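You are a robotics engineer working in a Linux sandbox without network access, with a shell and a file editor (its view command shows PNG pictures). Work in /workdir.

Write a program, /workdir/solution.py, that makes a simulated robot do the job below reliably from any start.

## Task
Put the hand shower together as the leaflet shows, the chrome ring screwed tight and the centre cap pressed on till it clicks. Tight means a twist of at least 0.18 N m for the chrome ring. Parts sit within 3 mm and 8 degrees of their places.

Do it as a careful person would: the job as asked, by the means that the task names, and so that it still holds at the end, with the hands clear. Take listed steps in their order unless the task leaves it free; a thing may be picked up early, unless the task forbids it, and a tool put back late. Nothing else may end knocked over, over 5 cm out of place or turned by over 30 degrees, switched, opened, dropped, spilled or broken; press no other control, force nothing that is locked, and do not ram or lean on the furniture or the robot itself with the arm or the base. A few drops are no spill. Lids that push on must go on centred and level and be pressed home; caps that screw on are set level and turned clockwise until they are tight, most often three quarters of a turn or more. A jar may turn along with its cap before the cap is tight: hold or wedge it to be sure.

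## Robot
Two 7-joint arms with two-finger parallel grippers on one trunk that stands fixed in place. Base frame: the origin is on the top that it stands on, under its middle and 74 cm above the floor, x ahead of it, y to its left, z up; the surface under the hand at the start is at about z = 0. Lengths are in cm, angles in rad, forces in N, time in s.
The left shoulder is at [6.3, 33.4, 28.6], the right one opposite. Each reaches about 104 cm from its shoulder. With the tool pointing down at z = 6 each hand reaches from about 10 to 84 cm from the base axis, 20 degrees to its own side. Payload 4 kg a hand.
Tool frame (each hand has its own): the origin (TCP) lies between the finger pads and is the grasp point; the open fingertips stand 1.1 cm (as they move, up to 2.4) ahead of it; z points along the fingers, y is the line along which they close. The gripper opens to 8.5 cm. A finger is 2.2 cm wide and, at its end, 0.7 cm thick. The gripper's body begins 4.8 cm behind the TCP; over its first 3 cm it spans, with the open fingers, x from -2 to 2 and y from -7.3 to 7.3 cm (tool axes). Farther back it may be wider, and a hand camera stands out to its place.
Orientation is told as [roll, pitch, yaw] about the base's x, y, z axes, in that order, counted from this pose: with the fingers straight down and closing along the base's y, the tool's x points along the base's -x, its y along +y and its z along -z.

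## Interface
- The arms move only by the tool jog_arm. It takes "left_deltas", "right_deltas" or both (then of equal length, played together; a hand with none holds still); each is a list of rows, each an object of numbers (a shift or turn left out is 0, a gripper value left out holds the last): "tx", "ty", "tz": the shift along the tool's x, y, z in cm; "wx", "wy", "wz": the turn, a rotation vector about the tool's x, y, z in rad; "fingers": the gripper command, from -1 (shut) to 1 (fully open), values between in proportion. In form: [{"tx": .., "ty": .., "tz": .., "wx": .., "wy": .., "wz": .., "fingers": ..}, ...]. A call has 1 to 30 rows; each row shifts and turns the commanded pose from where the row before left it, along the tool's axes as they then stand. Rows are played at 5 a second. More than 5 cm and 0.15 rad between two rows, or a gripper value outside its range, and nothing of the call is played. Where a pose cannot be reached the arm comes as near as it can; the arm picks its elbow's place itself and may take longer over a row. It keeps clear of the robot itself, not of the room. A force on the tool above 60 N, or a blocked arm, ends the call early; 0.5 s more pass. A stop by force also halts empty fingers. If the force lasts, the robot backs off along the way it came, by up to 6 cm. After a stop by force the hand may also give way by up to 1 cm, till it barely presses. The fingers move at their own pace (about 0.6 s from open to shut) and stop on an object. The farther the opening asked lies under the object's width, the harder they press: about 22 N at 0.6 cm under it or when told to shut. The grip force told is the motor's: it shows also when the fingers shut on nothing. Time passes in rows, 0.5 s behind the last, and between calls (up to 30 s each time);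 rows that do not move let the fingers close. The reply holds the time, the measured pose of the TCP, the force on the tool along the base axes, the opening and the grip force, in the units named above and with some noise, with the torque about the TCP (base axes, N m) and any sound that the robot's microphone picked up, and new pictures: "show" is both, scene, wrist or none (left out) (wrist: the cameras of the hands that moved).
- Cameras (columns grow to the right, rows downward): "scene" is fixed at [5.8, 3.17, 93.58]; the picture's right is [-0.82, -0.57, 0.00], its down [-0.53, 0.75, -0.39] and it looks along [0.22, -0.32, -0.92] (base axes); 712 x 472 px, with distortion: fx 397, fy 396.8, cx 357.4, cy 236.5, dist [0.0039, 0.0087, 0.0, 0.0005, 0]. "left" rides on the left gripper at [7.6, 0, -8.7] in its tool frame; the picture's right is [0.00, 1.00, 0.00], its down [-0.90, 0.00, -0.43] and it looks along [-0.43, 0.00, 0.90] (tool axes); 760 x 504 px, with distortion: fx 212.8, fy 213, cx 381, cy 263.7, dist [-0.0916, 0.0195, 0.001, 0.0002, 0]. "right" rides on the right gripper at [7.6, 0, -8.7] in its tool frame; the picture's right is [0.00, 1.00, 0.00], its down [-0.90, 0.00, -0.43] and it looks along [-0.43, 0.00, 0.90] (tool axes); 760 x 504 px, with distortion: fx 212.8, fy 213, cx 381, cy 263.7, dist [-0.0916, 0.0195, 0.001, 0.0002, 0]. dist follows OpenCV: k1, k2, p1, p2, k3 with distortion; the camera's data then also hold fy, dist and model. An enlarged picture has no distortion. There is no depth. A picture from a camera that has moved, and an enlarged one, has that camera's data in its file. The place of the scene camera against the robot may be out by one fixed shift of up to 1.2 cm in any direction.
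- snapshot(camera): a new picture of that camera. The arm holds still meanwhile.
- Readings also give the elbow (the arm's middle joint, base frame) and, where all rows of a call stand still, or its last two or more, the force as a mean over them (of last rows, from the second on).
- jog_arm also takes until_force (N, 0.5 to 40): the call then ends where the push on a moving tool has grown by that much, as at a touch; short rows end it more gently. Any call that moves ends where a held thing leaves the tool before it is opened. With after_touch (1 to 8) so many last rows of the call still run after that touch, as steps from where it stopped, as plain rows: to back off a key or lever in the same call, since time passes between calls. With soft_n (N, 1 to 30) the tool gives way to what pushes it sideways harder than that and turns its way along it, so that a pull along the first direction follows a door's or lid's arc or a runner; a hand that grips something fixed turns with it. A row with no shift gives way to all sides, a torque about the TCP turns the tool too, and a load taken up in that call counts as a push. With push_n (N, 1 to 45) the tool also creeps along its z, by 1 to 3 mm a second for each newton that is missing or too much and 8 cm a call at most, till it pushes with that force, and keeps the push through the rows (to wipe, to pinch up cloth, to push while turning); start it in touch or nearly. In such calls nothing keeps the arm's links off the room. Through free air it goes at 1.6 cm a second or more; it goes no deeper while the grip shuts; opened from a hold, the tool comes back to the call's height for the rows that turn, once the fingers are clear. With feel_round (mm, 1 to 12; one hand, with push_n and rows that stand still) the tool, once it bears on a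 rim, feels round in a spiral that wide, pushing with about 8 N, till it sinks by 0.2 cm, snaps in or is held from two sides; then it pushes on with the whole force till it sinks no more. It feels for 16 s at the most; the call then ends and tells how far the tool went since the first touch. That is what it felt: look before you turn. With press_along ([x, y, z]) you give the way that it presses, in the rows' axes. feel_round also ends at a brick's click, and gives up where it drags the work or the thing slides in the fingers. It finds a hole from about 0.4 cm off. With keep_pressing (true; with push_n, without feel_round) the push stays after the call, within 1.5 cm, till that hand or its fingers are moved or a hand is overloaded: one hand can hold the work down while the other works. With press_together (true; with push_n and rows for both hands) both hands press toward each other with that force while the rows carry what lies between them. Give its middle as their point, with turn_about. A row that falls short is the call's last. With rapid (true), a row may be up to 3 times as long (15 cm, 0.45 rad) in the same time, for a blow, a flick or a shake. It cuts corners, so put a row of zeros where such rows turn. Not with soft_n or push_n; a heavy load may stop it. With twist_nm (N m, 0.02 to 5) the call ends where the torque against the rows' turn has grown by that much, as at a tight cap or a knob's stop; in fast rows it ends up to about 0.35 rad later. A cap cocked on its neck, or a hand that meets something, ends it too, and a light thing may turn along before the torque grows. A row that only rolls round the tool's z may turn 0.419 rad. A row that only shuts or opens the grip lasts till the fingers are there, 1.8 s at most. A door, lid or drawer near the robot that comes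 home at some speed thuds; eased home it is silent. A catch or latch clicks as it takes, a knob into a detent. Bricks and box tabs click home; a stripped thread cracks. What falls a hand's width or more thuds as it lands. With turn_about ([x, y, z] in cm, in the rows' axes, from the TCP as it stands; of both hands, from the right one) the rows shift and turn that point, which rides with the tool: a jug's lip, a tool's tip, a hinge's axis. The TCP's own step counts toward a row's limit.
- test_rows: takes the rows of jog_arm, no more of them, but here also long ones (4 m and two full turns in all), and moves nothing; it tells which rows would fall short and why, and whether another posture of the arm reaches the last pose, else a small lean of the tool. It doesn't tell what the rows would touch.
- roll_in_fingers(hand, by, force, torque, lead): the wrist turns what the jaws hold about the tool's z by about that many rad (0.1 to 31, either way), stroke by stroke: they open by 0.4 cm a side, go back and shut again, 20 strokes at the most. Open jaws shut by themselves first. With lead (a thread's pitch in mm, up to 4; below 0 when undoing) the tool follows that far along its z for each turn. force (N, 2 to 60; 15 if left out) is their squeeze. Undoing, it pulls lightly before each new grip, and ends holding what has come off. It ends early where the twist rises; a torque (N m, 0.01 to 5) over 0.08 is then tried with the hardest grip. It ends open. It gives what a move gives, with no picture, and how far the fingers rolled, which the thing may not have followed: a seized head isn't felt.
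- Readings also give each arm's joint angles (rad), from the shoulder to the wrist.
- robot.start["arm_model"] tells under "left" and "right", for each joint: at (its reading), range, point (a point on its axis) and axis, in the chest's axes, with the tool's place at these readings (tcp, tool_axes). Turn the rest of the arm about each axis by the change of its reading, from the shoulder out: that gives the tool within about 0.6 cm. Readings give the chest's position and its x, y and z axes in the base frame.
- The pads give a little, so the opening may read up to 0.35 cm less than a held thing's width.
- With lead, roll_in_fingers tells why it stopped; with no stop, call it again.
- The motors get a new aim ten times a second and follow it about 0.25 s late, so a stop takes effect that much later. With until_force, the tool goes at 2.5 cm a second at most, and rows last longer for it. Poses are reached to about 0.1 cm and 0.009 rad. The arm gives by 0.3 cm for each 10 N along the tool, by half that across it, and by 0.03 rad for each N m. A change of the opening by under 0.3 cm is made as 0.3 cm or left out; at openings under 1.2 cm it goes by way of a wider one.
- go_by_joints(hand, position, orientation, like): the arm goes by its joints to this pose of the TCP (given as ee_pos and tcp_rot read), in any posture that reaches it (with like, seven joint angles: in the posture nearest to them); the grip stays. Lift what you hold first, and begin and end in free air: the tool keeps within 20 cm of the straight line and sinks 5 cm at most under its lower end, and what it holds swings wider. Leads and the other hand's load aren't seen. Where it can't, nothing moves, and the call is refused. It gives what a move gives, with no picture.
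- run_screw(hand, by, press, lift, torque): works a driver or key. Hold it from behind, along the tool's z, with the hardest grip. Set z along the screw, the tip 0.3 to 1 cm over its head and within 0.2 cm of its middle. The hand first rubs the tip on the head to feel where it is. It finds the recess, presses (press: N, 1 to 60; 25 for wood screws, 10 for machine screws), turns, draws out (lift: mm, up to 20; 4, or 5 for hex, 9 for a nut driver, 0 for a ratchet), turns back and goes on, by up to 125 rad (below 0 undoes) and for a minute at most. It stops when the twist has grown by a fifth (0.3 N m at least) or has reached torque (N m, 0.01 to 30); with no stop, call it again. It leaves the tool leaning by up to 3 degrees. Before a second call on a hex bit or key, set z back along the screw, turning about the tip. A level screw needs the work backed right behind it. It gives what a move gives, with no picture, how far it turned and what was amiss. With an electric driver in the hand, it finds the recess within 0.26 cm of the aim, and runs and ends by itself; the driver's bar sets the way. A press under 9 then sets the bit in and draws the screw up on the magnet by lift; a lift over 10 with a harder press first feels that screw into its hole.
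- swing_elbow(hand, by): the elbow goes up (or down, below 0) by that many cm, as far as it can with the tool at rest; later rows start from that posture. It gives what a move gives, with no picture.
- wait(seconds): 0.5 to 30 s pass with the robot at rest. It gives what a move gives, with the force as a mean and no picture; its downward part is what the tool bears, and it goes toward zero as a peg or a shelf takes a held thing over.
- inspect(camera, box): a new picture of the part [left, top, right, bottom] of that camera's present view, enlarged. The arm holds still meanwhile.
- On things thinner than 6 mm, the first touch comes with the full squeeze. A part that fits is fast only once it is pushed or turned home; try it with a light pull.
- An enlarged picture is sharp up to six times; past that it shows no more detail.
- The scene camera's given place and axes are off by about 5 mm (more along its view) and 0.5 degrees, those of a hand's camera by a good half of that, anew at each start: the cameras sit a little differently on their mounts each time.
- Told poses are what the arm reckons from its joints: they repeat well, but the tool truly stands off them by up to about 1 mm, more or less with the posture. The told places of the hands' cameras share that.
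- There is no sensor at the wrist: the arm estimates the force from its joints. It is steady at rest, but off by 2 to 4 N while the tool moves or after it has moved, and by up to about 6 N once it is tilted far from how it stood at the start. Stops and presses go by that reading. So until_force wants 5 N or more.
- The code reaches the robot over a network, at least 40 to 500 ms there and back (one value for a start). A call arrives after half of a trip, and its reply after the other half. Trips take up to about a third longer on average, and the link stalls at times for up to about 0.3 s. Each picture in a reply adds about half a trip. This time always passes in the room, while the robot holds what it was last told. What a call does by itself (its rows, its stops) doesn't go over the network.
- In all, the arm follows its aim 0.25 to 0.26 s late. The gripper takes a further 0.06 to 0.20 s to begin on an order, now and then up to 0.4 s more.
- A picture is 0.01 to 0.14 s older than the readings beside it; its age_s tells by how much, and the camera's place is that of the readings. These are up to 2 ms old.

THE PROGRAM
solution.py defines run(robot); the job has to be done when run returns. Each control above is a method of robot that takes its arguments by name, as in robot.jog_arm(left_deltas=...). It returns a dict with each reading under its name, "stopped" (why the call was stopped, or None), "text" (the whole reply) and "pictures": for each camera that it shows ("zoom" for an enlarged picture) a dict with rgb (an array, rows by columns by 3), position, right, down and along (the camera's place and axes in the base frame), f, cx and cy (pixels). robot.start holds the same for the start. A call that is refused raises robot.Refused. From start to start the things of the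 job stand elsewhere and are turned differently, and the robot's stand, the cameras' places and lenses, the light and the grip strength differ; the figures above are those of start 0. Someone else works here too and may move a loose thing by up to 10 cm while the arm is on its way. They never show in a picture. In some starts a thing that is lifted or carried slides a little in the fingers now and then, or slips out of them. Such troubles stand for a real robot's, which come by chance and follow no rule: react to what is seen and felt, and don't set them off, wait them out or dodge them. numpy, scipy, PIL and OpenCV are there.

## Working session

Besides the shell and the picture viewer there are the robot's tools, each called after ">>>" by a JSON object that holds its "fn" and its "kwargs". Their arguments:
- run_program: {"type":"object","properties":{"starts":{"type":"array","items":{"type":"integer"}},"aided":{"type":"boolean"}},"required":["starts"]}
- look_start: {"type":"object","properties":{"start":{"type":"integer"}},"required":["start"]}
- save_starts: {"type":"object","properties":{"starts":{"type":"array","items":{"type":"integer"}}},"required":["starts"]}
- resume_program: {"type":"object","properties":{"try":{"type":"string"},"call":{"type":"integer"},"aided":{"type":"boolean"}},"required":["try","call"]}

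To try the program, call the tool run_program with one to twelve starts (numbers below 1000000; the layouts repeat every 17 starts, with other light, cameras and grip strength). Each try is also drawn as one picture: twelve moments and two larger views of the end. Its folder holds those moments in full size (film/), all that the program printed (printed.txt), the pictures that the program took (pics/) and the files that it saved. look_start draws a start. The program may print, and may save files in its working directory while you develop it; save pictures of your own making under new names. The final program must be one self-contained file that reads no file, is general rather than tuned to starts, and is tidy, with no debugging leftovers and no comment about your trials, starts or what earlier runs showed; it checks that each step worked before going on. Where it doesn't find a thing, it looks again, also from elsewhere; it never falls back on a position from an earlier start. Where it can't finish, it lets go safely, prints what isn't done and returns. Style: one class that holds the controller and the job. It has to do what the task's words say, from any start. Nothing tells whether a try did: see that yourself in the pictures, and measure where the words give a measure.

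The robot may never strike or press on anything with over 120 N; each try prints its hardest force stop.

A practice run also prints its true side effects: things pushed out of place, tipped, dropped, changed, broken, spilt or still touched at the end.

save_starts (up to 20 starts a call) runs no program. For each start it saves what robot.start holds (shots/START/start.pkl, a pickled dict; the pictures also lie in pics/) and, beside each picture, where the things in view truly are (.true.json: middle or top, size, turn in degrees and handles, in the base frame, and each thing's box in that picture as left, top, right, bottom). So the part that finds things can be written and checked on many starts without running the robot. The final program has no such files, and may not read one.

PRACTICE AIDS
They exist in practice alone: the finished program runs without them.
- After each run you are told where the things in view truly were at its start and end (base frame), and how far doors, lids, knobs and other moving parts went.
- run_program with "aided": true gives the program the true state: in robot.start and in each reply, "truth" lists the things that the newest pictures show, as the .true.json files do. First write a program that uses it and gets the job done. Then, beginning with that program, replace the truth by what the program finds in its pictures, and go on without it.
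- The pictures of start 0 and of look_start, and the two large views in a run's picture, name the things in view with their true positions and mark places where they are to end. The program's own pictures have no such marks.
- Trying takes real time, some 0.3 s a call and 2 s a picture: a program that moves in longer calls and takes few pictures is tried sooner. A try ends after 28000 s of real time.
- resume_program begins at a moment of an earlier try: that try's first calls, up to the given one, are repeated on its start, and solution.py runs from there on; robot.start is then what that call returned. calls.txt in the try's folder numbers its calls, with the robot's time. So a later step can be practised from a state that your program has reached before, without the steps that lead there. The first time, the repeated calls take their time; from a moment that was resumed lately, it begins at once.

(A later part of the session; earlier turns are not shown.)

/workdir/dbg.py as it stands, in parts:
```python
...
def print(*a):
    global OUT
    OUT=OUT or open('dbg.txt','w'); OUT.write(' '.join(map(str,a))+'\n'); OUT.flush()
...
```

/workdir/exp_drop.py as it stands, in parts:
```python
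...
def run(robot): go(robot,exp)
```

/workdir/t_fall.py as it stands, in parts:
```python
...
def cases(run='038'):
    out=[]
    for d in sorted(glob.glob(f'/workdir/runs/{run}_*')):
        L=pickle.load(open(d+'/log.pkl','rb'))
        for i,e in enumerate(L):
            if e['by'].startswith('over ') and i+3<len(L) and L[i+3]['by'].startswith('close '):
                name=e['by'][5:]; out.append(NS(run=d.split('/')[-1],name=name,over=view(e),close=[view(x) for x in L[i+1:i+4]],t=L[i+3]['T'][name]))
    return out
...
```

```bash
cd /workdir && cat dbg.py && cat stub.py && cat exp_drop.py && cat t_fall.py && cat t_space.py && cat rep.py && cat ed.py && cat mont.py
```

```text
import sys,pickle,traceback,numpy as np,cv2
sys.path.insert(0,'/workdir')
import main
from main import *
np.set_printoptions(precision=2,suppress=True,linewidth=200)
OUT=None; ELB=[]; CUR=[]
def print(*a):
    global OUT
    OUT=OUT or open('dbg.txt','w'); OUT.write(' '.join(map(str,a))+'\n'); OUT.flush()
def mp(*a):
    e=sys.exc_info()[1]
    if CUR: CUR.append(0); pickle.dump({k:v for k,v in vars(CUR[0]).items() if k not in('robot','log','state')}|{'state':{k:v for k,v in CUR[0].state.items() if k!='pictures'}},open(f'mishap{len(CUR)-1}.pkl','wb'))
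    print('PRINT',*a,'' if e is None else ' < '.join(f'{f.name}:{f.lineno}' for f in traceback.extract_tb(e.__traceback__)[::-1] if 'main' in f.filename))
    __import__('builtins').print(*[str(x)[:110] for x in a])
main.print=mp
class Spy:
    def __init__(s,robot): s._r=robot; s.T={}; s.n=0; s.start=robot.start; s.Refused=robot.Refused; s.t=0; s.note(robot.start); s.pics=0
    def note(s,r):
        for t in r.get('truth',None) or []: s.T[t['name']]=dict(t,at=s.n)
        s.t=r.get('time',s.t)
    def __getattr__(s,k):
        f=getattr(s._r,k)
        def g(**kw):
            r=f(**kw); s.n+=1; s.note(r); s.pics+=len(r.get('pictures') or {})
            if r.get('heard'): print(f'   [{s.n}] HEARD',r['heard'])
            if r.get('stopped') and 'as much as was asked' not in r['stopped']: print(f'   [{s.n}] STOPPED',r['stopped'][:170])
            return r
        return g
class Dbg(ShowerAssembly):
    def __init__(s,robot):
        super().__init__(Spy(robot)); s.log=[]
    def tr(s,name):
        t=s.robot.T.get('shower handle' if name in(HANDLE,'side hole') else name)
        if t is None: return None
        c=np.array(t['centre'],float); a=np.radians(t['yaw'])
        if name in(HANDLE,'side hole'): return np.array([*(c-(8.05+1.35*(name!=HANDLE))*unit(a))[:2],3,a+np.pi]),t
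        return np.array([*c[:2],t['foot_top_z'][1]-.2*(name==SEAL),a+np.pi*(name==DISC)]),t
    def cmp(s,name,p):
        q=s.tr(name)
        if q is None or p is None: return ''
        d=p-q[0]; d[3]=np.degrees(wrap(d[3],2*np.pi if name==HANDLE else PARTS[name].period)) if name==HANDLE or name in PARTS and PARTS[name].marks else 0
        return f'err {d} tilt {q[1]["tilt"]}'+(' (old)' if q[1]['at']<s.robot.n else '')
    def say(s,*a): print(f'[{s.robot.n} t{s.robot.t:.0f}]',*a)
    def shoot(s,hand,box):
        v=super().shoot(hand,box); v.n=s.robot.n; v.hand=hand
        s.log.append(dict(vars(v),rgb=cv2.imencode('.jpg',v.rgb,[1,97])[1],T=dict(s.robot.T),calls=[],by=sys._getframe(2).f_code.co_name+'/'+sys._getframe(1).f_code.co_name)); return v
    def match(s,*a):
        r=super().match(*a); s.scores.append(round(float(r[1]),2)); return r
    scores=[]
    def measure(s,view,part,guess,search,*a,**k):
        by=sys._getframe(1).f_code.co_name; name=part.name
        p=super().measure(view,part,guess,search,*a,**k)
        if by!='measure':
            s.log[-1]['calls'].append((by,part,guess.copy(),search,a,p))
            if by!='calibrate' and not (by=='scan' and p is None and max(s.scores)<.5) or p is None and by!='scan': s.say('  ',by,name,s.scores,p,'moved %.2f'%length((p-guess)[:2]) if p is not None else guess,s.cmp(name,p))
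            s.scores=[]
        return p
    def calibrate(s,hand):
        f=super().calibrate(hand); s.say('calibrated',hand,f.x[:3],f.x[3:6]*1000,'n',(len(f.fun)-6)//2,'max res %.3f'%(abs(f.fun[:-6]).max()*.03)); return f
    def find(s,names,near=()):
        s.say('find',list(names)); super().find(names,near)
        for n in names: s.say('  found',n,s.place[n],s.cmp(n,s.place[n]))
    def overlook(s,spot,*a):
        h=super().overlook(spot,*a); s.say(' overlook',spot,h,s.aim[h]); return h
    def jog(s,hand,rows,**o):
        r=super().jog(hand,rows,**o)
        if s.leaflet is not None:
            el=np.array(r[hand+'_elbow'],float); c=s.body(hand,s.aim[hand][None])[0][0]; m=c[-4]
            ELB.append((hand,s.robot.n,s.aim[hand].copy(),el,m,np.array(r[hand+'_joint angles']),s.wall.copy(),s.measured(hand)[0]))
            if 'short' in r['text'] or 'clear of' in r['text']: s.say('TEXT',s.aim[hand],np.array(r[hand+'_joint angles']),[l for l in r['text'].split('\n') if 'short' in l or 'clear of' in l])
            if s.room_distance(el)<10 and length(el-s.last_el.get(hand,0))>1 or r['stopped'] and 'blocked' in r['stopped']: s.say('      elbow',hand,el,'model',m,'room %.1f'%s.room_distance(el),'aim',s.aim[hand],np.array(r[hand+'_joint angles'])); s.last_el[hand]=el
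        return r
    last_el={}
    def map_room(s,v):
        r=super().map_room(v); s.say('room',r,s.leaflet,s.wall); return r
    def parking(s,hand,k):
        for p in super().parking(hand,k): s.say(' parking',hand,p); yield p
    def take(s,hand,name,grip):
        s.say('take',hand,name,grip); super().take(hand,name,grip); s.t_grip=s.robot.t; s.say(' took',s.held[hand].grip,s.held[hand].width,s.aim[hand],s.state[hand+'_ft_force'])
    def set_down(s,hand,goal):
        s.say('set_down',hand,goal); super().set_down(hand,goal)
    def measure_load(s,hand):
        g=s.held[hand].grip.copy(); super().measure_load(hand); s.say(' load change',s.held[hand].grip-g)
    def lower(s,hand,to,*a):
        z=super().lower(hand,to,*a); s.say('   lower to %.2f got %.2f'%(to,z),s.state[hand+'_ft_force'],'TOUCH' if s.state['stopped'] else ''); return z
    def press(s,hand,rows,**o):
        r=super().press(hand,rows,**o); s.say('   press',o.get('push_n'),s.aim[hand],s.state[hand+'_ft_force'],s.state[hand+'_wrist_torque'],s.state[hand+'_width']); return r
    def free_hands(s):
        s.say('free_hands',{k:(t['centre'],t['tilt'],t['yaw']) for k,t in s.robot.T.items() if t['tilt']>3}); super().free_hands()
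    def fit(s,name):
        s.say('=== fit',name); super().fit(name)
        T=s.robot.T; h=T['shower handle']['yaw']
        s.say('TURNS after',name,'handle',h,{k.split()[-1]:round(float(np.degrees(wrap(np.radians(T[k]['yaw']-h),PARTS[k].period)))) for k in (DISC,CHAMBER,PLATE) if k in s.done},'z',T[name]['centre'][2],'tilt',T[name]['tilt'])
    def straighten(s,hand):
        m=s.body(hand,s.aim[hand][None])[0][0,-4]; a=length(m-s.state[hand+'_elbow']); q=s.state[hand+'_joint angles'][2]; t=s.robot.t; n=s.robot.n
        super().straighten(hand); s.say('     straighten',hand,'%.1f -> %.1f q3 %.2f -> %.2f dt %.1f calls %d'%(a,length(m-s.state[hand+'_elbow']),q,s.state[hand+'_joint angles'][2],s.robot.t-t,s.robot.n-n),s.measured(hand)[0]-s.aim[hand][:3])
    def check_load(s,hand):
        if s.held[hand] and 'left the tool' in (s.state['stopped'] or ''): s.say('SLIP',s.held[hand].name,s.aim[hand],'since grip %.1f s'%(s.robot.t-s.t_grip))
        super().check_load(hand)
def go(robot,fn=None):
    global OUT
    OUT=None; ELB.clear(); d=Dbg(robot); CUR[:]=[d]
    try: (fn or Dbg.run)(d)
    except Exception as e: d.say(' < '.join(f'{f.name}:{f.lineno}' for f in traceback.extract_tb(e.__traceback__)[::-1] if 'main' in f.filename)); main.print('CRASH',repr(e))
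    d.say('end; pictures',d.robot.pics)
    pickle.dump(d.log,open('log.pkl','wb')); pickle.dump(ELB,open('elb.pkl','wb'))
import sys; sys.path.insert(0,'/workdir')
from dbg import go
def run(robot): go(robot)
import sys; sys.path.insert(0,'/workdir')
from dbg import *
def drop(s,name,kind,rng):
    part=PARTS[name]; H=s.place[HANDLE]
    cost,hand,grip,goal=s.plan(name,s.free_places(name,8))
    s.pick_up(hand,name,grip)
    for k in range(200):
        lean=rng.uniform(0,.4)
        if kind=='head': xy=H[:2]+rng.uniform(.5,4.5)*unit(rng.uniform(0,7))[:2]; z=rng.uniform(8.5,10)
        elif kind=='shaft': xy=H[:2]-rng.uniform(5,15)*unit(H[3])[:2]+rng.normal(size=2); z=rng.uniform(4.5,7)
        elif kind=='rack': xy=s.rack[rng.integers(2)]+rng.normal(size=2)*2; z=rng.uniform(3,6)
        else: xy=goal[:2]+rng.normal(size=2)*2; z=rng.uniform(4,8); lean=rng.uniform(.6,1.45)
        g=grip.copy(); g[4]=lean
        pose=s.unwound(hand,holding(np.array([*xy,z+part.height,rng.uniform(0,7)]),g))
        if s.clearance(hand,np.array([pose,raised(pose,4)]),part.width+1).min()>0.3: break
    else: pose=s.aim[hand]
    s.travel(hand,pose); s.held[hand]=None; s.set_fingers(hand,part.width+1.5); s.robot.wait(seconds=1.5); s.lift(hand,4)
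    return pose
def pictures(s,name,pose):
    h=s.overlook(pose[:2]); s.shoot(h,CLEAR_VIEW); s.log[-1]['by']='over '+name; s.log[-1]['known']={k:v.copy() for k,v in s.place.items()}; s.log[-1]['room']=s.leaflet,s.wall,s.rack,pose
    t=s.tr(name)[1]
    if t['at']<s.robot.n: s.say('NOT IN VIEW',name); return
    c=np.array(t['centre'])+np.random.normal(size=3)*[.8,.8,0]; c[2]=1.5; views=[]
    for k in range(3):
        h=s.overlook(c,24,views); views.append(s.close_up(h,c,6.5)); s.log[-1]['by']='close '+name; s.log[-1]['guess']=c
    s.say('RESULT',name,s.tr(name)[1])
def exp(s):
    s.survey()
    for h in SIDE: s.calibrate(h)
    rng=np.random.default_rng(int(abs(s.state['left_ee_pos'][0]*1e4+s.robot.t*1e3)))
    kinds=rng.permutation(['head','head','shaft','rack','rack','free','free','free'])
    for name,kind in zip([SEAL,PLATE,*rng.permutation([STRAINER,DISC,WHEEL,CHAMBER,RING,CAP])],kinds):
        try:
            s.say('DROP',name,kind); pictures(s,str(name),drop(s,str(name),kind,rng))
        except RuntimeError as e:
            main.print(e)
            try: s.free_hands()
            except RuntimeError: pass
def run(robot): go(robot,exp)
import pickle,glob,cv2,numpy as np,sys
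from types import SimpleNamespace as NS
def view(e): return NS(**{**e,'rgb':cv2.imdecode(e['rgb'],1)})
def cases(run='038'):
    out=[]
    for d in sorted(glob.glob(f'/workdir/runs/{run}_*')):
        L=pickle.load(open(d+'/log.pkl','rb'))
        for i,e in enumerate(L):
            if e['by'].startswith('over ') and i+3<len(L) and L[i+3]['by'].startswith('close '):
                name=e['by'][5:]; out.append(NS(run=d.split('/')[-1],name=name,over=view(e),close=[view(x) for x in L[i+1:i+4]],t=L[i+3]['T'][name]))
    return out
if __name__=='__main__':
    from mont import mont
    C=cases(); print(len(C))
    ims=[]
    for k,c in enumerate(C):
        odd=c.t['tilt']>3 or c.t['foot_top_z'][0]>.05
        if odd:
            im=c.close[0].rgb[...,::-1].copy(); cv2.putText(im,f"{k} {c.name.split()[-1]} t{c.t['tilt']} z{c.t['centre'][2]}",(5,50),0,1.6,(0,255,255),3); ims.append(im)
    print(len(ims)); mont(ims,'v/a.png',7,230,0.8)
import sys,time,pickle,numpy as np,cv2
import main
from main import *
from t_fall import cases
np.set_printoptions(precision=2,suppress=True,linewidth=200)
class S(ShowerAssembly):
    def __init__(s): s.random=np.random.default_rng(0)
def pos(k):
    c=C[k]; s=S(); part=PARTS[c.name]; g=c.close[0].guess.copy(); g[2]=3; t=time.time()
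    p,ax,sc=s.pose_in_space(c.close,part,g)
    tilt=np.degrees(np.arccos(abs(ax[2]))); tt=min(c.t['tilt'],180-c.t['tilt']); e=p-c.t['centre']; ax=ax*np.sign(ax[2])
    bad=length(e)>.35 or abs(tilt-tt)>8
    up=[sum(s.shows_top(v,part,p,ax*g) for v in c.close) for g in (1,-1)]
    return f"{k} {c.name.split()[0]} t{c.t['tilt']} e{length(e):.2f} {tilt-tt:.0f} sc {sc:.2f} up{up} {'BAD' if bad else ''}"
def neg(a):
    k,name=a; c=C[k]; s=S(); part=PARTS[name]; g=c.close[0].guess.copy(); g[2]=3
    p,ax,sc=s.pose_in_space(c.close,part,g)
    t=c.close[-1].T[name]
    return name,(0 if length(p-t['centre'])<1 else round(float(sc),2),k,c.name.split()[0],round(float(length(p-c.t['centre'])),1))
if __name__=='__main__':
    import multiprocessing as mp,os
    cv2.setNumThreads(1)
    C=cases()
    with mp.Pool(2) as P:
        if sys.argv[1]=='pos':
            for i,l in enumerate(P.map(pos,sorted([k for k in range(len(C)) if len(sys.argv)<3 or C[k].name.split()[0] in sys.argv[2:]],key=lambda k:C[k].name))): print('%-50s'%l,end='\n' if i%3==2 else '')
        else:
            R=P.map(neg,[(k,n) for n in STEPS for k in range(STEPS.index(n)%3,len(C),3) if C[k].name!=n])
            for n in STEPS: print(n,sorted([r for m,r in R if m==n])[::-1][:6])
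import sys,glob,re
for d in sorted(glob.glob(f'/workdir/runs/{sys.argv[1]}_*'),key=lambda d:int(d.split('start')[1])):
    L=open(d+'/dbg.txt').read().split('\n'); print('---',d.split('/')[-1],L[-2])
    last=None
    for i,l in enumerate(L):
        show='PRINT' in l or 'SLIP' in l or 'TEXT' in l or ('free_hands' in l and '{}' not in l) or 'blocked' in l or 'force' in l and 'STOPPED' in l
        m=re.search(r'elbow.*room ([\d.]+)',l)
        if m and float(m.group(1))<8.5: show=True
        m=re.search(r'load change \[(.*)\]',l)
        if m and max(abs(float(x)) for x in m.group(1).split())>.2: show=True; l=L[i-1]+' | '+l
        m=re.search(r'measure_load.*tilt (\d+)',l)
        if m and int(m.group(1))>2: show=True
        if 'TURNS after centre' in l and max(abs(int(x)) for x in re.findall(r"': (-?\d+)",l))>3: show=True
        l=re.sub(r'\s+',' ',l); l=re.sub(r' < (fit|insist):.*','',l)
        if show and l!=last: print(l[:200]); last=l
class Ed:
    def __init__(s,f='/workdir/main.py'): s.f=f; s.t=open(f).read()
    def rep(s,a,b):
        assert s.t.count(a)==1,(s.t.count(a),a)
        s.t=s.t.replace(a,b)
    def span(s,a,b,new):
        assert s.t.count(a)==1,(s.t.count(a),a)
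        i=s.t.index(a); j=s.t.index(b,i) if b else len(s.t)
        s.t=s.t[:i]+new+s.t[j:]
    def save(s): open(s.f,'w').write(s.t); compile(s.t,s.f,'exec')
import cv2,numpy as np,sys,glob,os
def mont(files,out,cols=2,w=712,gamma=1.0):
    ims=[]
    for x in files:
        im=cv2.imread(x) if isinstance(x,str) else x
        h=int(w*2/3)
        s=min(w/im.shape[1],h/im.shape[0])
        im=cv2.resize(im,None,fx=s,fy=s,interpolation=cv2.INTER_AREA if s<1 else cv2.INTER_CUBIC)
        c=np.zeros((h,w,3),np.uint8); c[:min(h,im.shape[0]),:min(w,im.shape[1])]=im[:h,:w]
        if gamma!=1: c=(255*(c/255.)**gamma).astype(np.uint8)
        if isinstance(x,str): cv2.putText(c,os.path.basename(x)[:-4],(4,16),0,0.55,(0,255,255),1)
        ims.append(c)
    while len(ims)%cols: ims.append(ims[0]*0)
    cv2.imwrite(out,np.vstack([np.hstack(ims[i:i+cols]) for i in range(0,len(ims),cols)]))
if __name__=='__main__':
    cols=int(sys.argv[1]); w=int(sys.argv[2]); g=float(sys.argv[3])
    mont(sys.argv[4:],'/workdir/v/a.png',cols,w,g)
```

```bash
cd /workdir && cat exp035.py; nproc; ls runs | tail -30
```

```text
import sys; sys.path.insert(0,'/workdir')
from dbg import *
def tip(s,name,leans):
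    part=PARTS[name]; goals=s.free_places(name,8); goals[:,2]=part.radius*np.sin(leans[1]-leans[0])+.1
    cost,hand,grip,goal=s.plan(name,goals,tip=leans); s.say('tip',name,cost,hand,grip,goal)
    s.pick_up(hand,name,grip); s.held[hand].grip[4]=leans[1]; s.set_down(hand,goal)
    for d in (38,22):
        h=s.overlook(goal,d); t=s.tr(name)[1]; s.close_up(h,np.array(t['centre']),part.radius+2); s.log[-1]['by']='look'
    s.say('RESULT',name,t); s.place[name]=np.array([*t['centre'][:2],part.height,0])
def exp(s):
    s.survey()
    for h in SIDE: s.calibrate(h)
    for name,leans in ((CHAMBER,(-.65,1.45)),(PLATE,(-.6,1.4)),(RING,(-.85,1.45)),(WHEEL,(-.65,1.45)),(STRAINER,(-.45,1.12)),(CAP,(-.45,1.12))):
        try: tip(s,name,leans)
        except RuntimeError as e: main.print(e); s.free_hands()
def run(robot): go(robot,exp)
2
034_start40
034_start41
034_start42
034_start43
034_start44
034_start45
035_start1
036_start46
036_start47
036_start48
036_start49
036_start50
036_start51
036_start52
036_start53
036_start54
036_start55
036_start56
036_start57
037_start1
038_start1
038_start12
038_start14
038_start15
038_start2
038_start22
038_start24
038_start28
038_start3
038_start5
```

```bash
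cd /workdir && python3 - <<'E'
from t_fall import *
C=cases()
for k,c in enumerate(C):
    H=c.over.known['handle']
    ce=np.array(c.t['centre'])
    d=np.linalg.norm(ce[:2]-H[:2])
    rk=min(np.linalg.norm(ce[:2]-r) for r in c.over.room[2])
    print(k,c.run[4:],c.name.split()[-1],'tilt',c.t['tilt'],'z',ce[2],'foot',c.t['foot_top_z'][0],'head %.1f rack %.1f drop %.1f'%(d,rk,np.linalg.norm(ce[:2]-c.over.room[3][:2])))
E
python3 t_fall.py; cat runs/035_start1/dbg.txt | grep -E "RESULT|tip|PRINT" | cut -c1-220
```

```text
0 start1 ring tilt 41 z 2.0 foot -0.8 head 6.5 rack 19.5 drop 2.5
1 start1 chamber tilt 180 z 0.7 foot 0.0 head 12.2 rack 29.1 drop 9.5
2 start1 cap tilt 86 z 0.8 foot -0.4 head 28.1 rack 17.6 drop 8.6
3 start1 disc tilt 0 z 1.6 foot 1.1 head 26.0 rack 3.1 drop 0.5
4 start1 strainer tilt 90 z 0.5 foot -0.2 head 39.6 rack 18.7 drop 10.7
5 start12 ring tilt 12 z 0.8 foot -0.1 head 44.0 rack 5.1 drop 2.6
6 start12 plate tilt 0 z 0.3 foot 0.0 head 16.8 rack 36.5 drop 4.1
7 start12 chamber tilt 180 z 0.7 foot 0.0 head 6.0 rack 51.8 drop 4.1
8 start12 ring tilt 11 z 2.5 foot 0.2 head 47.8 rack 3.6 drop 2.9
9 start12 disc tilt 0 z 0.5 foot 0.0 head 15.6 rack 38.0 drop 5.0
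10 start12 strainer tilt 0 z 3.8 foot 3.0 head 0.9 rack 47.2 drop 0.1
11 start12 wheel tilt 0 z 0.5 foot 0.0 head 14.6 rack 42.0 drop 11.0
12 start14 ring tilt 46 z 2.2 foot -0.8 head 4.3 rack 20.1 drop 3.5
13 start14 plate tilt 60 z 5.2 foot 2.5 head 1.3 rack 17.4 drop 0.9
14 start15 ring tilt 35 z 1.8 foot -0.6 head 5.7 rack 24.1 drop 2.5
15 start15 plate tilt 6 z 0.5 foot 0.0 head 21.6 rack 6.0 drop 2.2
16 start15 wheel tilt 90 z 1.4 foot -0.5 head 24.0 rack 46.5 drop 23.4
17 start2 ring tilt 0 z 0.2 foot 0.0 head 15.3 rack 15.5 drop 4.5
18 start2 plate tilt 0 z 0.3 foot 0.0 head 25.3 rack 24.0 drop 5.0
19 start2 cap tilt 0 z 3.6 foot 3.0 head 2.3 rack 19.3 drop 0.2
20 start2 ring tilt 0 z 1.8 foot 0.0 head 42.5 rack 52.6 drop 4.5
21 start2 chamber tilt 0 z 1.8 foot 1.1 head 18.1 rack 1.4 drop 1.0
22 start2 disc tilt 0 z 0.5 foot 0.0 head 19.5 rack 6.5 drop 2.1
23 start2 wheel tilt 0 z 0.5 foot 0.0 head 16.5 rack 33.2 drop 4.1
24 start22 ring tilt 19 z 1.5 foot 0.1 head 23.9 rack 2.5 drop 1.6
25 start22 ring tilt 27 z 2.9 foot -0.4 head 19.6 rack 3.1 drop 1.6
26 start22 cap tilt 0 z 0.6 foot 0.0 head 28.6 rack 48.8 drop 18.6
27 start22 strainer tilt 90 z 0.5 foot -0.1 head 16.1 rack 36.1 drop 17.0
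28 start22 wheel tilt 0 z 0.5 foot 0.0 head 7.5 rack 25.4 drop 2.0
29 start24 ring tilt 44 z 2.4 foot -0.1 head 1.4 rack 26.6 drop 2.7
30 start24 plate tilt 6 z 0.5 foot 0.0 head 20.7 rack 6.8 drop 3.6
31 start24 disc tilt 180 z 0.5 foot 0.0 head 9.6 rack 27.2 drop 5.3
32 start24 strainer tilt 90 z 0.5 foot -0.2 head 21.2 rack 14.2 drop 2.8
33 start28 ring tilt 52 z 2.5 foot -0.8 head 0.3 rack 32.8 drop 2.7
34 start28 plate tilt 0 z 0.3 foot 0.0 head 6.9 rack 39.2 drop 6.0
35 start28 ring tilt 174 z 2.1 foot -0.1 head 28.4 rack 4.9 drop 7.0
36 start28 strainer tilt 90 z 0.5 foot -0.1 head 31.0 rack 10.6 drop 8.8
37 start28 cap tilt 180 z 0.6 foot 0.0 head 25.2 rack 12.2 drop 9.3
38 start28 disc tilt 180 z 0.5 foot 0.0 head 12.5 rack 21.5 drop 6.2
39 start28 wheel tilt 21 z 1.3 foot 0.2 head 31.7 rack 1.4 drop 1.8
40 start28 chamber tilt 180 z 0.7 foot 0.0 head 24.1 rack 8.6 drop 7.2
41 start3 ring tilt 43 z 2.1 foot -0.6 head 2.8 rack 32.6 drop 3.1
42 start3 chamber tilt 53 z 5.3 foot 3.0 head 1.2 rack 33.4 drop 1.3
43 start5 ring tilt 20 z 1.2 foot -0.2 head 19.8 rack 3.0 drop 3.1
44 start5 plate tilt 18 z 1.0 foot 0.0 head 18.4 rack 4.5 drop 1.4
45 start5 wheel tilt 0 z 0.5 foot 0.0 head 0.6 rack 22.3 drop 0.8
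46 start5 strainer tilt 90 z 0.5 foot -0.2 head 10.1 rack 14.1 drop 8.1
47 start5 cap tilt 180 z 0.6 foot 0.0 head 8.2 rack 27.8 drop 3.2
48 start5 ring tilt 0 z 1.8 foot 0.0 head 23.8 rack 29.4 drop 4.8
49 start5 chamber tilt 0 z 0.7 foot 0.0 head 25.3 rack 7.9 drop 5.8
50 start5 disc tilt 7 z 0.8 foot -0.1 head 11.9 rack 15.4 drop 5.0
51
37
[81 t101] tip spray chamber 19.419633525665468 right [ 0.16  0.    1.37  5.5  -0.65] [32.    8.    2.16  0.52]
[109 t149] RESULT spray chamber {'name': 'spray chamber', 'centre': [29.1, 8.8, 0.7], 'size': [4.6, 4.6, 1.3], 'yaw': 120.0, 'tilt': 180, 'foot_top_z': [0.0, 1.3], 'at': 108}
[109 t149] tip nozzle plate 9.93225984392999 right [ 0.58  0.    2.02  3.4  -0.6 ] [44.    4.    2.27  2.09]
PRINT the fingers missed the nozzle plate take:907 < pick_up:915
[122 t165] tip chrome ring 8.666641562420914 right [-0.54  0.    0.49  5.76 -0.85] [ 44.   -24.     2.25   2.62]
[148 t210] RESULT chrome ring {'name': 'chrome ring', 'centre': [43.3, -22.6, 4.7], 'size': [5.7, 5.7, 3.7], 'yaw': 17.0, 'tilt': 131, 'foot_top_z': [0.7, 8.6], 'at': 139}
[148 t210] tip pulse wheel 71.87681370681446 right [ 0.4   0.    1.93  1.96 -0.65] [36.   -4.    1.39  3.67]
[175 t253] RESULT pulse wheel {'name': 'pulse wheel', 'centre': [37.8, -1.3, 0.5], 'size': [3.0, 3.0, 0.9], 'yaw': 162.0, 'tilt': 0, 'foot_top_z': [0.0, 0.9], 'at': 139}
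[175 t253] tip inlet strainer 5.583675038475414 right [ 0.25  0.    2.01  2.62 -0.45] [24.    0.    0.6   0.52]
[199 t293] RESULT inlet strainer {'name': 'inlet strainer', 'centre': [55.3, 9.0, 0.8], 'size': [1.0, 1.0, 1.6], 'yaw': -61.0, 'tilt': 0, 'foot_top_z': [0.0, 1.7], 'at': 139}
[199 t293] tip centre cap 3.0496807204817826 right [ 0.25  0.    2.    1.05 -0.45] [24.    0.    0.89  2.09]
[226 t336] RESULT centre cap {'name': 'centre cap', 'centre': [22.1, -7.9, 0.6], 'size': [1.6, 1.6, 1.2], 'yaw': -167.0, 'tilt': 0, 'foot_top_z': [0.0, 1.2], 'at': 139}
```

View /workdir/v/a.png

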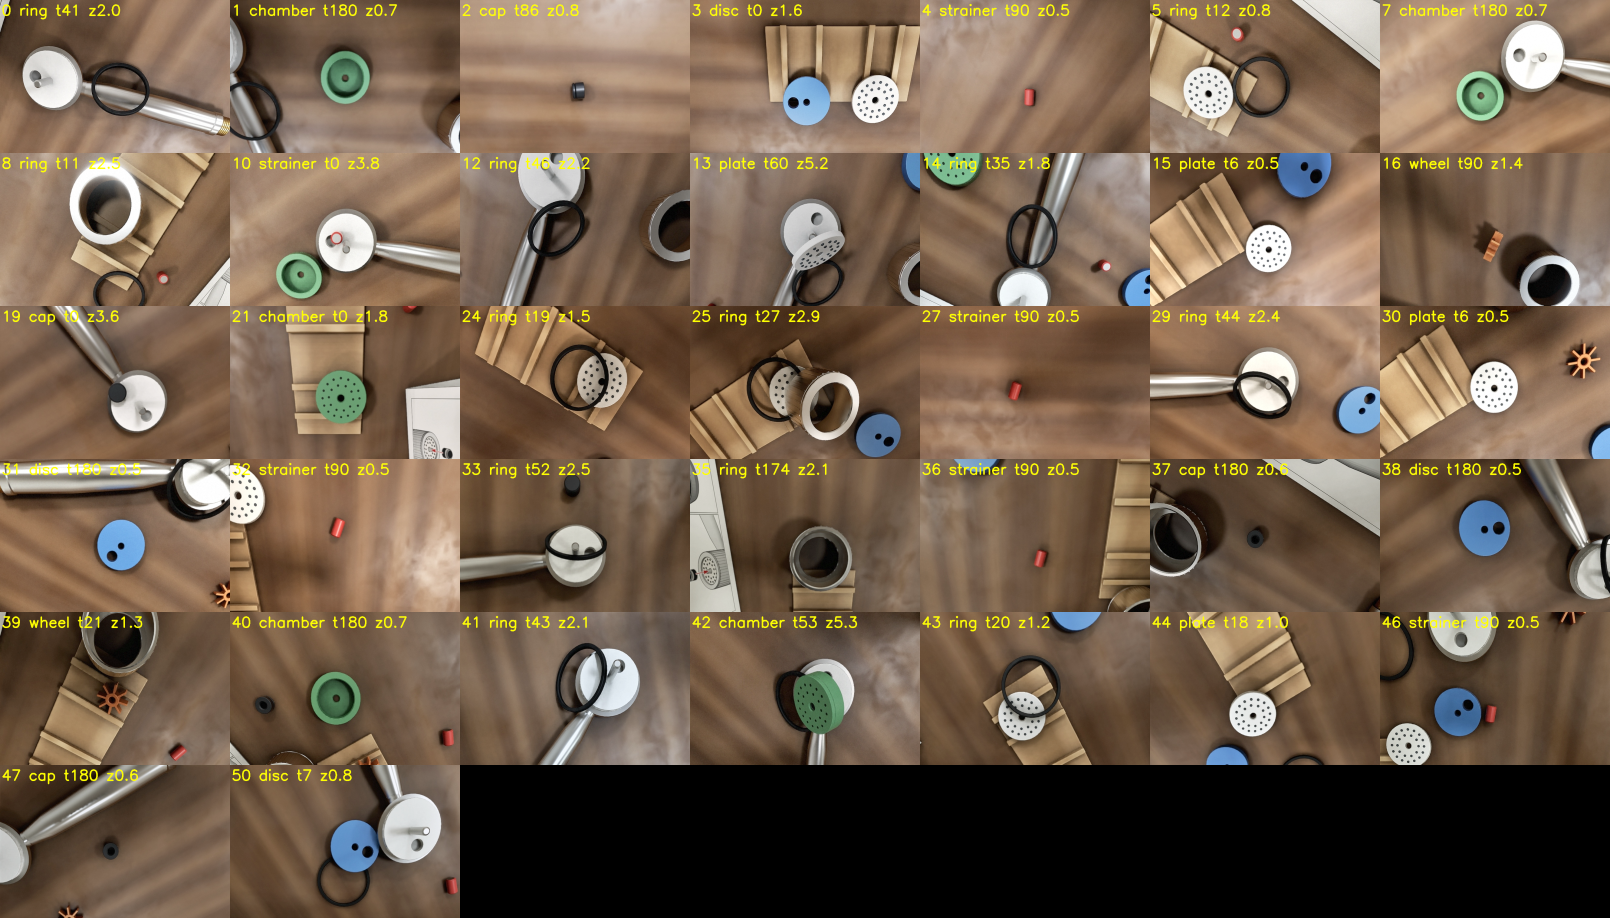

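```bash
cd /workdir && grep -h "PRINT" runs/03[0-46]_*/dbg.txt runs/02[5-9]_*/dbg.txt 2>/dev/null | sed -E 's/ [a-z_<>]+:[0-9]+.*//; s/[0-9.]+ cm/N cm/' | sort | uniq -c | sort -rn | head -40; ls runs | grep -E "^0(2[5-9]|3[0-46])" | wc -l; grep -E "lower|took|set_down|RESULT" runs/035_start1/dbg.txt runs/037_start1/dbg.txt | cut -d: -f2- | cut -c1-170
```

```text
     29 PRINT Mishap: the left hand did not get where it was sent (it fell short).
     28 PRINT Mishap: no free way for the left hand.
     12 PRINT Mishap: not found: nozzle plate.
     11 PRINT Mishap: the pulse wheel is no longer where it was seen.
      7 PRINT Giving up: too many mishaps in one step. Not done: seal ring, inlet strainer, diverter disc, pulse wheel, spray chamber, nozzle plate, chrome ring, centre cap.
      4 PRINT Mishap: the nozzle plate is no longer where it was seen.
      3 PRINT Mishap: the seal ring slipped out of the fingers.
      3 PRINT Mishap: the handle slipped out of the fingers.
      2 PRINT Mishap: the spray chamber slipped out of the fingers.
      2 PRINT Mishap: the spray chamber is no longer where it was seen.
      2 PRINT Mishap: the nozzle plate slipped out of the fingers.
      2 PRINT Mishap: not found: seal ring.
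      2 PRINT Giving up: too many mishaps in one step. Not done: pulse wheel, spray chamber, nozzle plate, chrome ring, centre cap.
      2 PRINT Giving up: too many mishaps in one step. Not done: nozzle plate, chrome ring, centre cap.
      2 PRINT CRASH RuntimeError('the left hand did not get where it was sent (stopped in row 5 (left hand): the arm was blocked (upper arm on something outside); the commanded pose is now the measured one)')
      1 PRINT stroke 8.991816011899587 0.28000000000000114 None
      1 PRINT stroke 5.997877341266392 0.1800000000000006 None
      1 PRINT stroke 2.9979386706331956 0.08000000000000007 None
      1 PRINT stroke 12.74726140944 0.4400000000000013 stopped in row 2 (right hand): the torque grew by the amount asked; the commanded pose is now the measured one
      1 PRINT stroke 12.720508045986392 0.4300000000000006 stopped in row 7 (right hand): the torque grew by the amount asked; the commanded pose is now the measured one
      1 PRINT stroke 11.991754682532783 0.39000000000000057 None
      1 PRINT Mishap: the spray chamber left the view of the right camera.
      1 PRINT Mishap: the seal ring has not gone down over the neck.
      1 PRINT Mishap: the left hand did not get where it was sent (stopped in row 3 (left hand): the held thing left the tool; the commanded pose is now the measured one).
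      1 PRINT Mishap: the left hand did not get where it was sent (stopped in row 1 (left hand): the arm was blocked (upper arm on something outside); the commanded pose is now the measured one).
      1 PRINT Mishap: the inlet strainer stops N cm above its seat.
      1 PRINT Mishap: the inlet strainer is no longer where it was seen.
      1 PRINT Mishap: the fingers missed the spray chamber.
      1 PRINT Mishap: the fingers missed the seal ring.
      1 PRINT Mishap: the fingers missed the handle.
      1 PRINT Mishap: the fingers met something on the way down to the spray chamber.
      1 PRINT Mishap: the fingers met something on the way down to the handle.
      1 PRINT Mishap: the diverter disc slipped out of the fingers.
      1 PRINT Mishap: the diverter disc left the view of the right camera.
      1 PRINT Giving up: too many mishaps in one step. Not done: diverter disc, pulse wheel, spray chamber, nozzle plate, chrome ring, centre cap.
      1 PRINT Giving up: too many mishaps in one step. Not done: chrome ring, centre cap.
      1 PRINT CRASH RuntimeError('the right hand did not get where it was sent (stopped in row 1 (right hand): the held thing left the tool; the commanded pose is now the measured one)')
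      1 PRINT CRASH RuntimeError('the pulse wheel has shifted in the fingers')
      1 PRINT CRASH RuntimeError('the left hand did not get where it was sent (it fell short)')
      1 PRINT CRASH RuntimeError('the left hand did not get where it was sent (N cm short)')
66
[91 t118]    lower to 2.59 got 2.59 [-1.5, 0.0, 2.5] 
[94 t122]  took [ 0.17  0.    1.37  5.5  -0.65] 4.81 [ 28.54 -25.82   2.49   0.02  -0.65] [-1.4, 0.3, 1.9]
[95 t122] set_down right [32.    8.    2.16  0.52]
[99 t136]    lower to 1.86 got 4.25 [-0.3, -0.4, 1.2] TOUCH
[109 t149] RESULT spray chamber {'name': 'spray chamber', 'centre': [29.1, 8.8, 0.7], 'size': [4.6, 4.6, 1.3], 'yaw': 120.0, 'tilt': 180, 'foot_top_z': [0.0, 1.3], 'at': 
[116 t159]    lower to 3.65 got 3.66 [-0.9, -1.3, 1.1] 
[129 t178]    lower to 3.72 got 3.65 [-2.0, -0.3, 2.7] 
[132 t181]  took [-0.52  0.    0.49  5.76 -0.85] 5.71 [ 44.67 -34.55   3.62  -0.52  -0.85] [-2.3, -0.3, 2.0]
[133 t182] set_down right [ 44.   -24.     2.25   2.62]
[139 t200]    lower to 2.52 got 4.16 [-2.7, -1.6, 3.6] TOUCH
[148 t210] RESULT chrome ring {'name': 'chrome ring', 'centre': [43.3, -22.6, 4.7], 'size': [5.7, 5.7, 3.7], 'yaw': 17.0, 'tilt': 131, 'foot_top_z': [0.7, 8.6], 'at': 139
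[154 t218]    lower to 2.78 got 2.71 [-0.5, 0.0, 1.2] 
[158 t223]  took [ 0.45  0.    1.95  1.96 -0.65] 2.83 [37.69 -0.46  2.68  1.65 -0.65] [-0.9, -0.3, 0.6]
[159 t224] set_down right [36.   -4.    1.39  3.67]
[166 t242]    lower to 0.89 got 4.25 [-1.2, -0.8, 1.6] TOUCH
[175 t253] RESULT pulse wheel {'name': 'pulse wheel', 'centre': [37.8, -1.3, 0.5], 'size': [3.0, 3.0, 0.9], 'yaw': 162.0, 'tilt': 0, 'foot_top_z': [0.0, 0.9], 'at': 139}
[184 t268]    lower to 3.67 got 3.70 [-0.8, -0.6, 1.1] 
[186 t270]  took [ 0.27  0.    2.06  2.62 -0.45] 1.01 [54.66  9.35  3.57  2.62 -0.45] [-1.0, -0.7, 1.1]
[187 t271] set_down right [24.    0.    0.6   0.52]
[191 t283]    lower to 0.95 got 2.05 [-1.1, -2.4, 2.8] TOUCH
[199 t293] RESULT inlet strainer {'name': 'inlet strainer', 'centre': [55.3, 9.0, 0.8], 'size': [1.0, 1.0, 1.6], 'yaw': -61.0, 'tilt': 0, 'foot_top_z': [0.0, 1.7], 'at': 
[207 t306]    lower to 3.21 got 3.20 [-0.6, -1.3, 2.3] 
[210 t309]  took [ 0.29  0.    2.07  1.05 -0.45] 1.6 [22.44 -7.3   3.11  1.05 -0.45] [-0.6, -1.1, 1.4]
[211 t310] set_down right [24.    0.    0.89  2.09]
[218 t326]    lower to 1.23 got 2.39 [-0.8, -0.4, 3.9] TOUCH
[226 t336] RESULT centre cap {'name': 'centre cap', 'centre': [22.1, -7.9, 0.6], 'size': [1.6, 1.6, 1.2], 'yaw': -167.0, 'tilt': 0, 'foot_top_z': [0.0, 1.2], 'at': 139}
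[88 t115]    lower to 3.10 got 3.12 [-0.2, -1.4, 1.3] 
```

```bash
cd /workdir && grep -B3 "find \['handle'\]" runs/03[0-46]_*/dbg.txt | grep -E "locate_head" | cut -c1-200 | head -20; python3 t_space.py pos inlet centre spray chrome nozzle
```

```text
runs/030_start10/dbg.txt-[330 t419]    locate_head handle [0.78] [ 34.77 -29.92   6.55   5.82] moved 0.09 err [-0.06  0.    3.55 -0.26] tilt 0
runs/030_start12/dbg.txt-[319 t452]    locate_head handle [0.88] [31.06  8.83  6.55  2.44] moved 0.22 err [ 0.13 -0.05  3.55 -0.31] tilt 0
runs/030_start13/dbg.txt-[309 t494]    locate_head handle [0.9] [35.9  18.21  6.55  1.13] moved 0.15 err [-0.08 -0.01  3.55 -4.22] tilt 0
runs/030_start15/dbg.txt-[272 t468]    locate_head handle [0.91] [48.17 17.64  6.55  1.78] moved 0.02 err [-0.11  0.01  3.55 -3.99] tilt 0
runs/030_start3/dbg.txt-[292 t440]    locate_head handle [0.9] [ 31.42 -11.82   6.55   5.78] moved 0.13 err [-0.    0.04  3.55  2.99] tilt 0
runs/030_start9/dbg.txt-[238 t358]    locate_head handle [0.87] [18.41 -3.69  6.55  2.51] moved 0.34 err [ 0.06 -0.05  3.55  1.64] tilt 0
runs/033_start16/dbg.txt-[335 t564]    locate_head handle [0.9] [35.12 12.59  6.55  2.61] moved 0.07 err [0.02 0.04 3.55 0.47] tilt 0
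runs/033_start4/dbg.txt-[304 t412]    locate_head handle [0.94] [ 32.   -15.61   6.55   5.78] moved 0.03 err [-0.1  -0.03  3.55 -0.9 ] tilt 0
runs/033_start6/dbg.txt-[306 t398]    locate_head handle [0.95] [65.15 -0.58  6.55  0.19] moved 0.10 err [-0.02 -0.1   3.55  2.67] tilt 0
runs/033_start8/dbg.txt-[353 t460]    locate_head handle [0.94] [27.66 -8.22  6.55  0.5 ] moved 0.07 err [-0.07  0.02  3.55 -3.18] tilt 0
runs/034_start34/dbg.txt-[300 t497]    locate_head handle [0.91] [ 31.61 -16.54   6.55   5.73] moved 0.11 err [-0.01 -0.18  3.55  0.45] tilt 0
runs/034_start35/dbg.txt-[267 t356]    locate_head handle [0.94] [52.15 -9.24  6.55  0.24] moved 0.12 err [ 0.11 -0.05  3.55  0.95] tilt 0
runs/034_start36/dbg.txt-[277 t344]    locate_head handle [0.89] [57.58  6.63  6.55  4.9 ] moved 0.08 err [ 0.04 -0.07  3.55 -0.01] tilt 0
runs/034_start37/dbg.txt-[335 t595]    locate_head handle [0.89] [ 32.07 -12.02   6.55   5.75] moved 0.09 err [-0.07 -0.06  3.55  7.42] tilt 0
runs/034_start39/dbg.txt-[283 t389]    locate_head handle [0.92] [ 36.72 -10.87   6.55   3.04] moved 0.05 err [-0.08 -0.11  3.55  0.33] tilt 0
runs/034_start40/dbg.txt-[299 t401]    locate_head handle [0.93] [65.8   0.24  6.55  0.23] moved 0.10 err [ 0.07 -0.06  3.55  2.93] tilt 0
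runs/034_start41/dbg.txt-[298 t474]    locate_head handle [0.91] [36.71 -4.31  6.55  2.08] moved 0.10 err [ 0.18 -0.02  3.55  0.9 ] tilt 0
runs/034_start43/dbg.txt-[264 t423]    locate_head handle [0.89] [18.52 -4.29  6.55  2.55] moved 0.08 err [-0.01 -0.09  3.55  0.39] tilt 0
runs/034_start44/dbg.txt-[270 t368]    locate_head handle [0.89] [ 34.41 -30.43   6.55   5.88] moved 0.02 err [0.03 0.02 3.55 3.79] tilt 0
runs/034_start44/dbg.txt-[283 t388]    locate_head handle [0.94] [ 34.42 -30.42   6.55   5.85] moved 0.09 err [0.04 0.04 3.55 2.  ] tilt 0
2 centre t86 e0.35 -8 sc 0.92 up[np.int64(1), np.int64(0)] 19 centre t0 e0.11 2 sc 0.96 up[3, np.int64(0)]   26 centre t0 e0.22 0 sc 1.04 up[3, np.int64(0)]   
37 centre t180 e0.03 7 sc 1.00 up[2, np.int64(0)] 47 centre t180 e0.09 6 sc 1.05 up[1, np.int64(0)] 8 chrome t11 e0.10 -4 sc 0.52 up[3, np.int64(0)]  
20 chrome t0 e0.06 2 sc 0.56 up[3, np.int64(0)]   25 chrome t27 e0.23 -2 sc 0.57 up[3, np.int64(0)] 35 chrome t174 e0.08 -2 sc 0.43 up[0, np.int64(0)] 
48 chrome t0 e0.13 1 sc 0.56 up[3, np.int64(0)]   4 inlet t90 e0.24 -2 sc 1.12 up[np.int64(1), np.int64(0)] 10 inlet t0 e0.09 3 sc 1.07 up[2, np.int64(0)]    
27 inlet t90 e0.27 -7 sc 1.08 up[np.int64(0), np.int64(0)] 32 inlet t90 e0.30 -1 sc 1.10 up[np.int64(1), np.int64(0)] 36 inlet t90 e0.09 -3 sc 0.99 up[np.int64(1), np.int64(0)] 
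46 inlet t90 e0.26 -3 sc 1.08 up[np.int64(1), np.int64(0)] 6 nozzle t0 e0.19 0 sc 1.47 up[3, np.int64(0)]    13 nozzle t60 e3.34 -50 sc 0.56 up[0, np.int64(0)] BAD
15 nozzle t6 e0.10 1 sc 1.46 up[3, np.int64(0)]   18 nozzle t0 e0.18 2 sc 1.54 up[3, np.int64(0)]   30 nozzle t6 e0.05 1 sc 1.52 up[3, np.int64(0)]   
34 nozzle t0 e0.18 2 sc 1.57 up[3, np.int64(0)]   44 nozzle t18 e0.08 -1 sc 1.60 up[3, np.int64(0)] 1 spray t180 e0.19 3 sc 1.05 up[0, np.int64(0)]   
7 spray t180 e0.23 1 sc 1.09 up[1, np.int64(0)]   21 spray t0 e0.10 3 sc 0.94 up[3, np.int64(0)]    40 spray t180 e0.07 1 sc 1.13 up[1, np.int64(0)]  
42 spray t53 e0.11 0 sc 0.86 up[3, np.int64(0)]   49 spray t0 e0.09 2 sc 0.91 up[3, np.int64(0)]    
```

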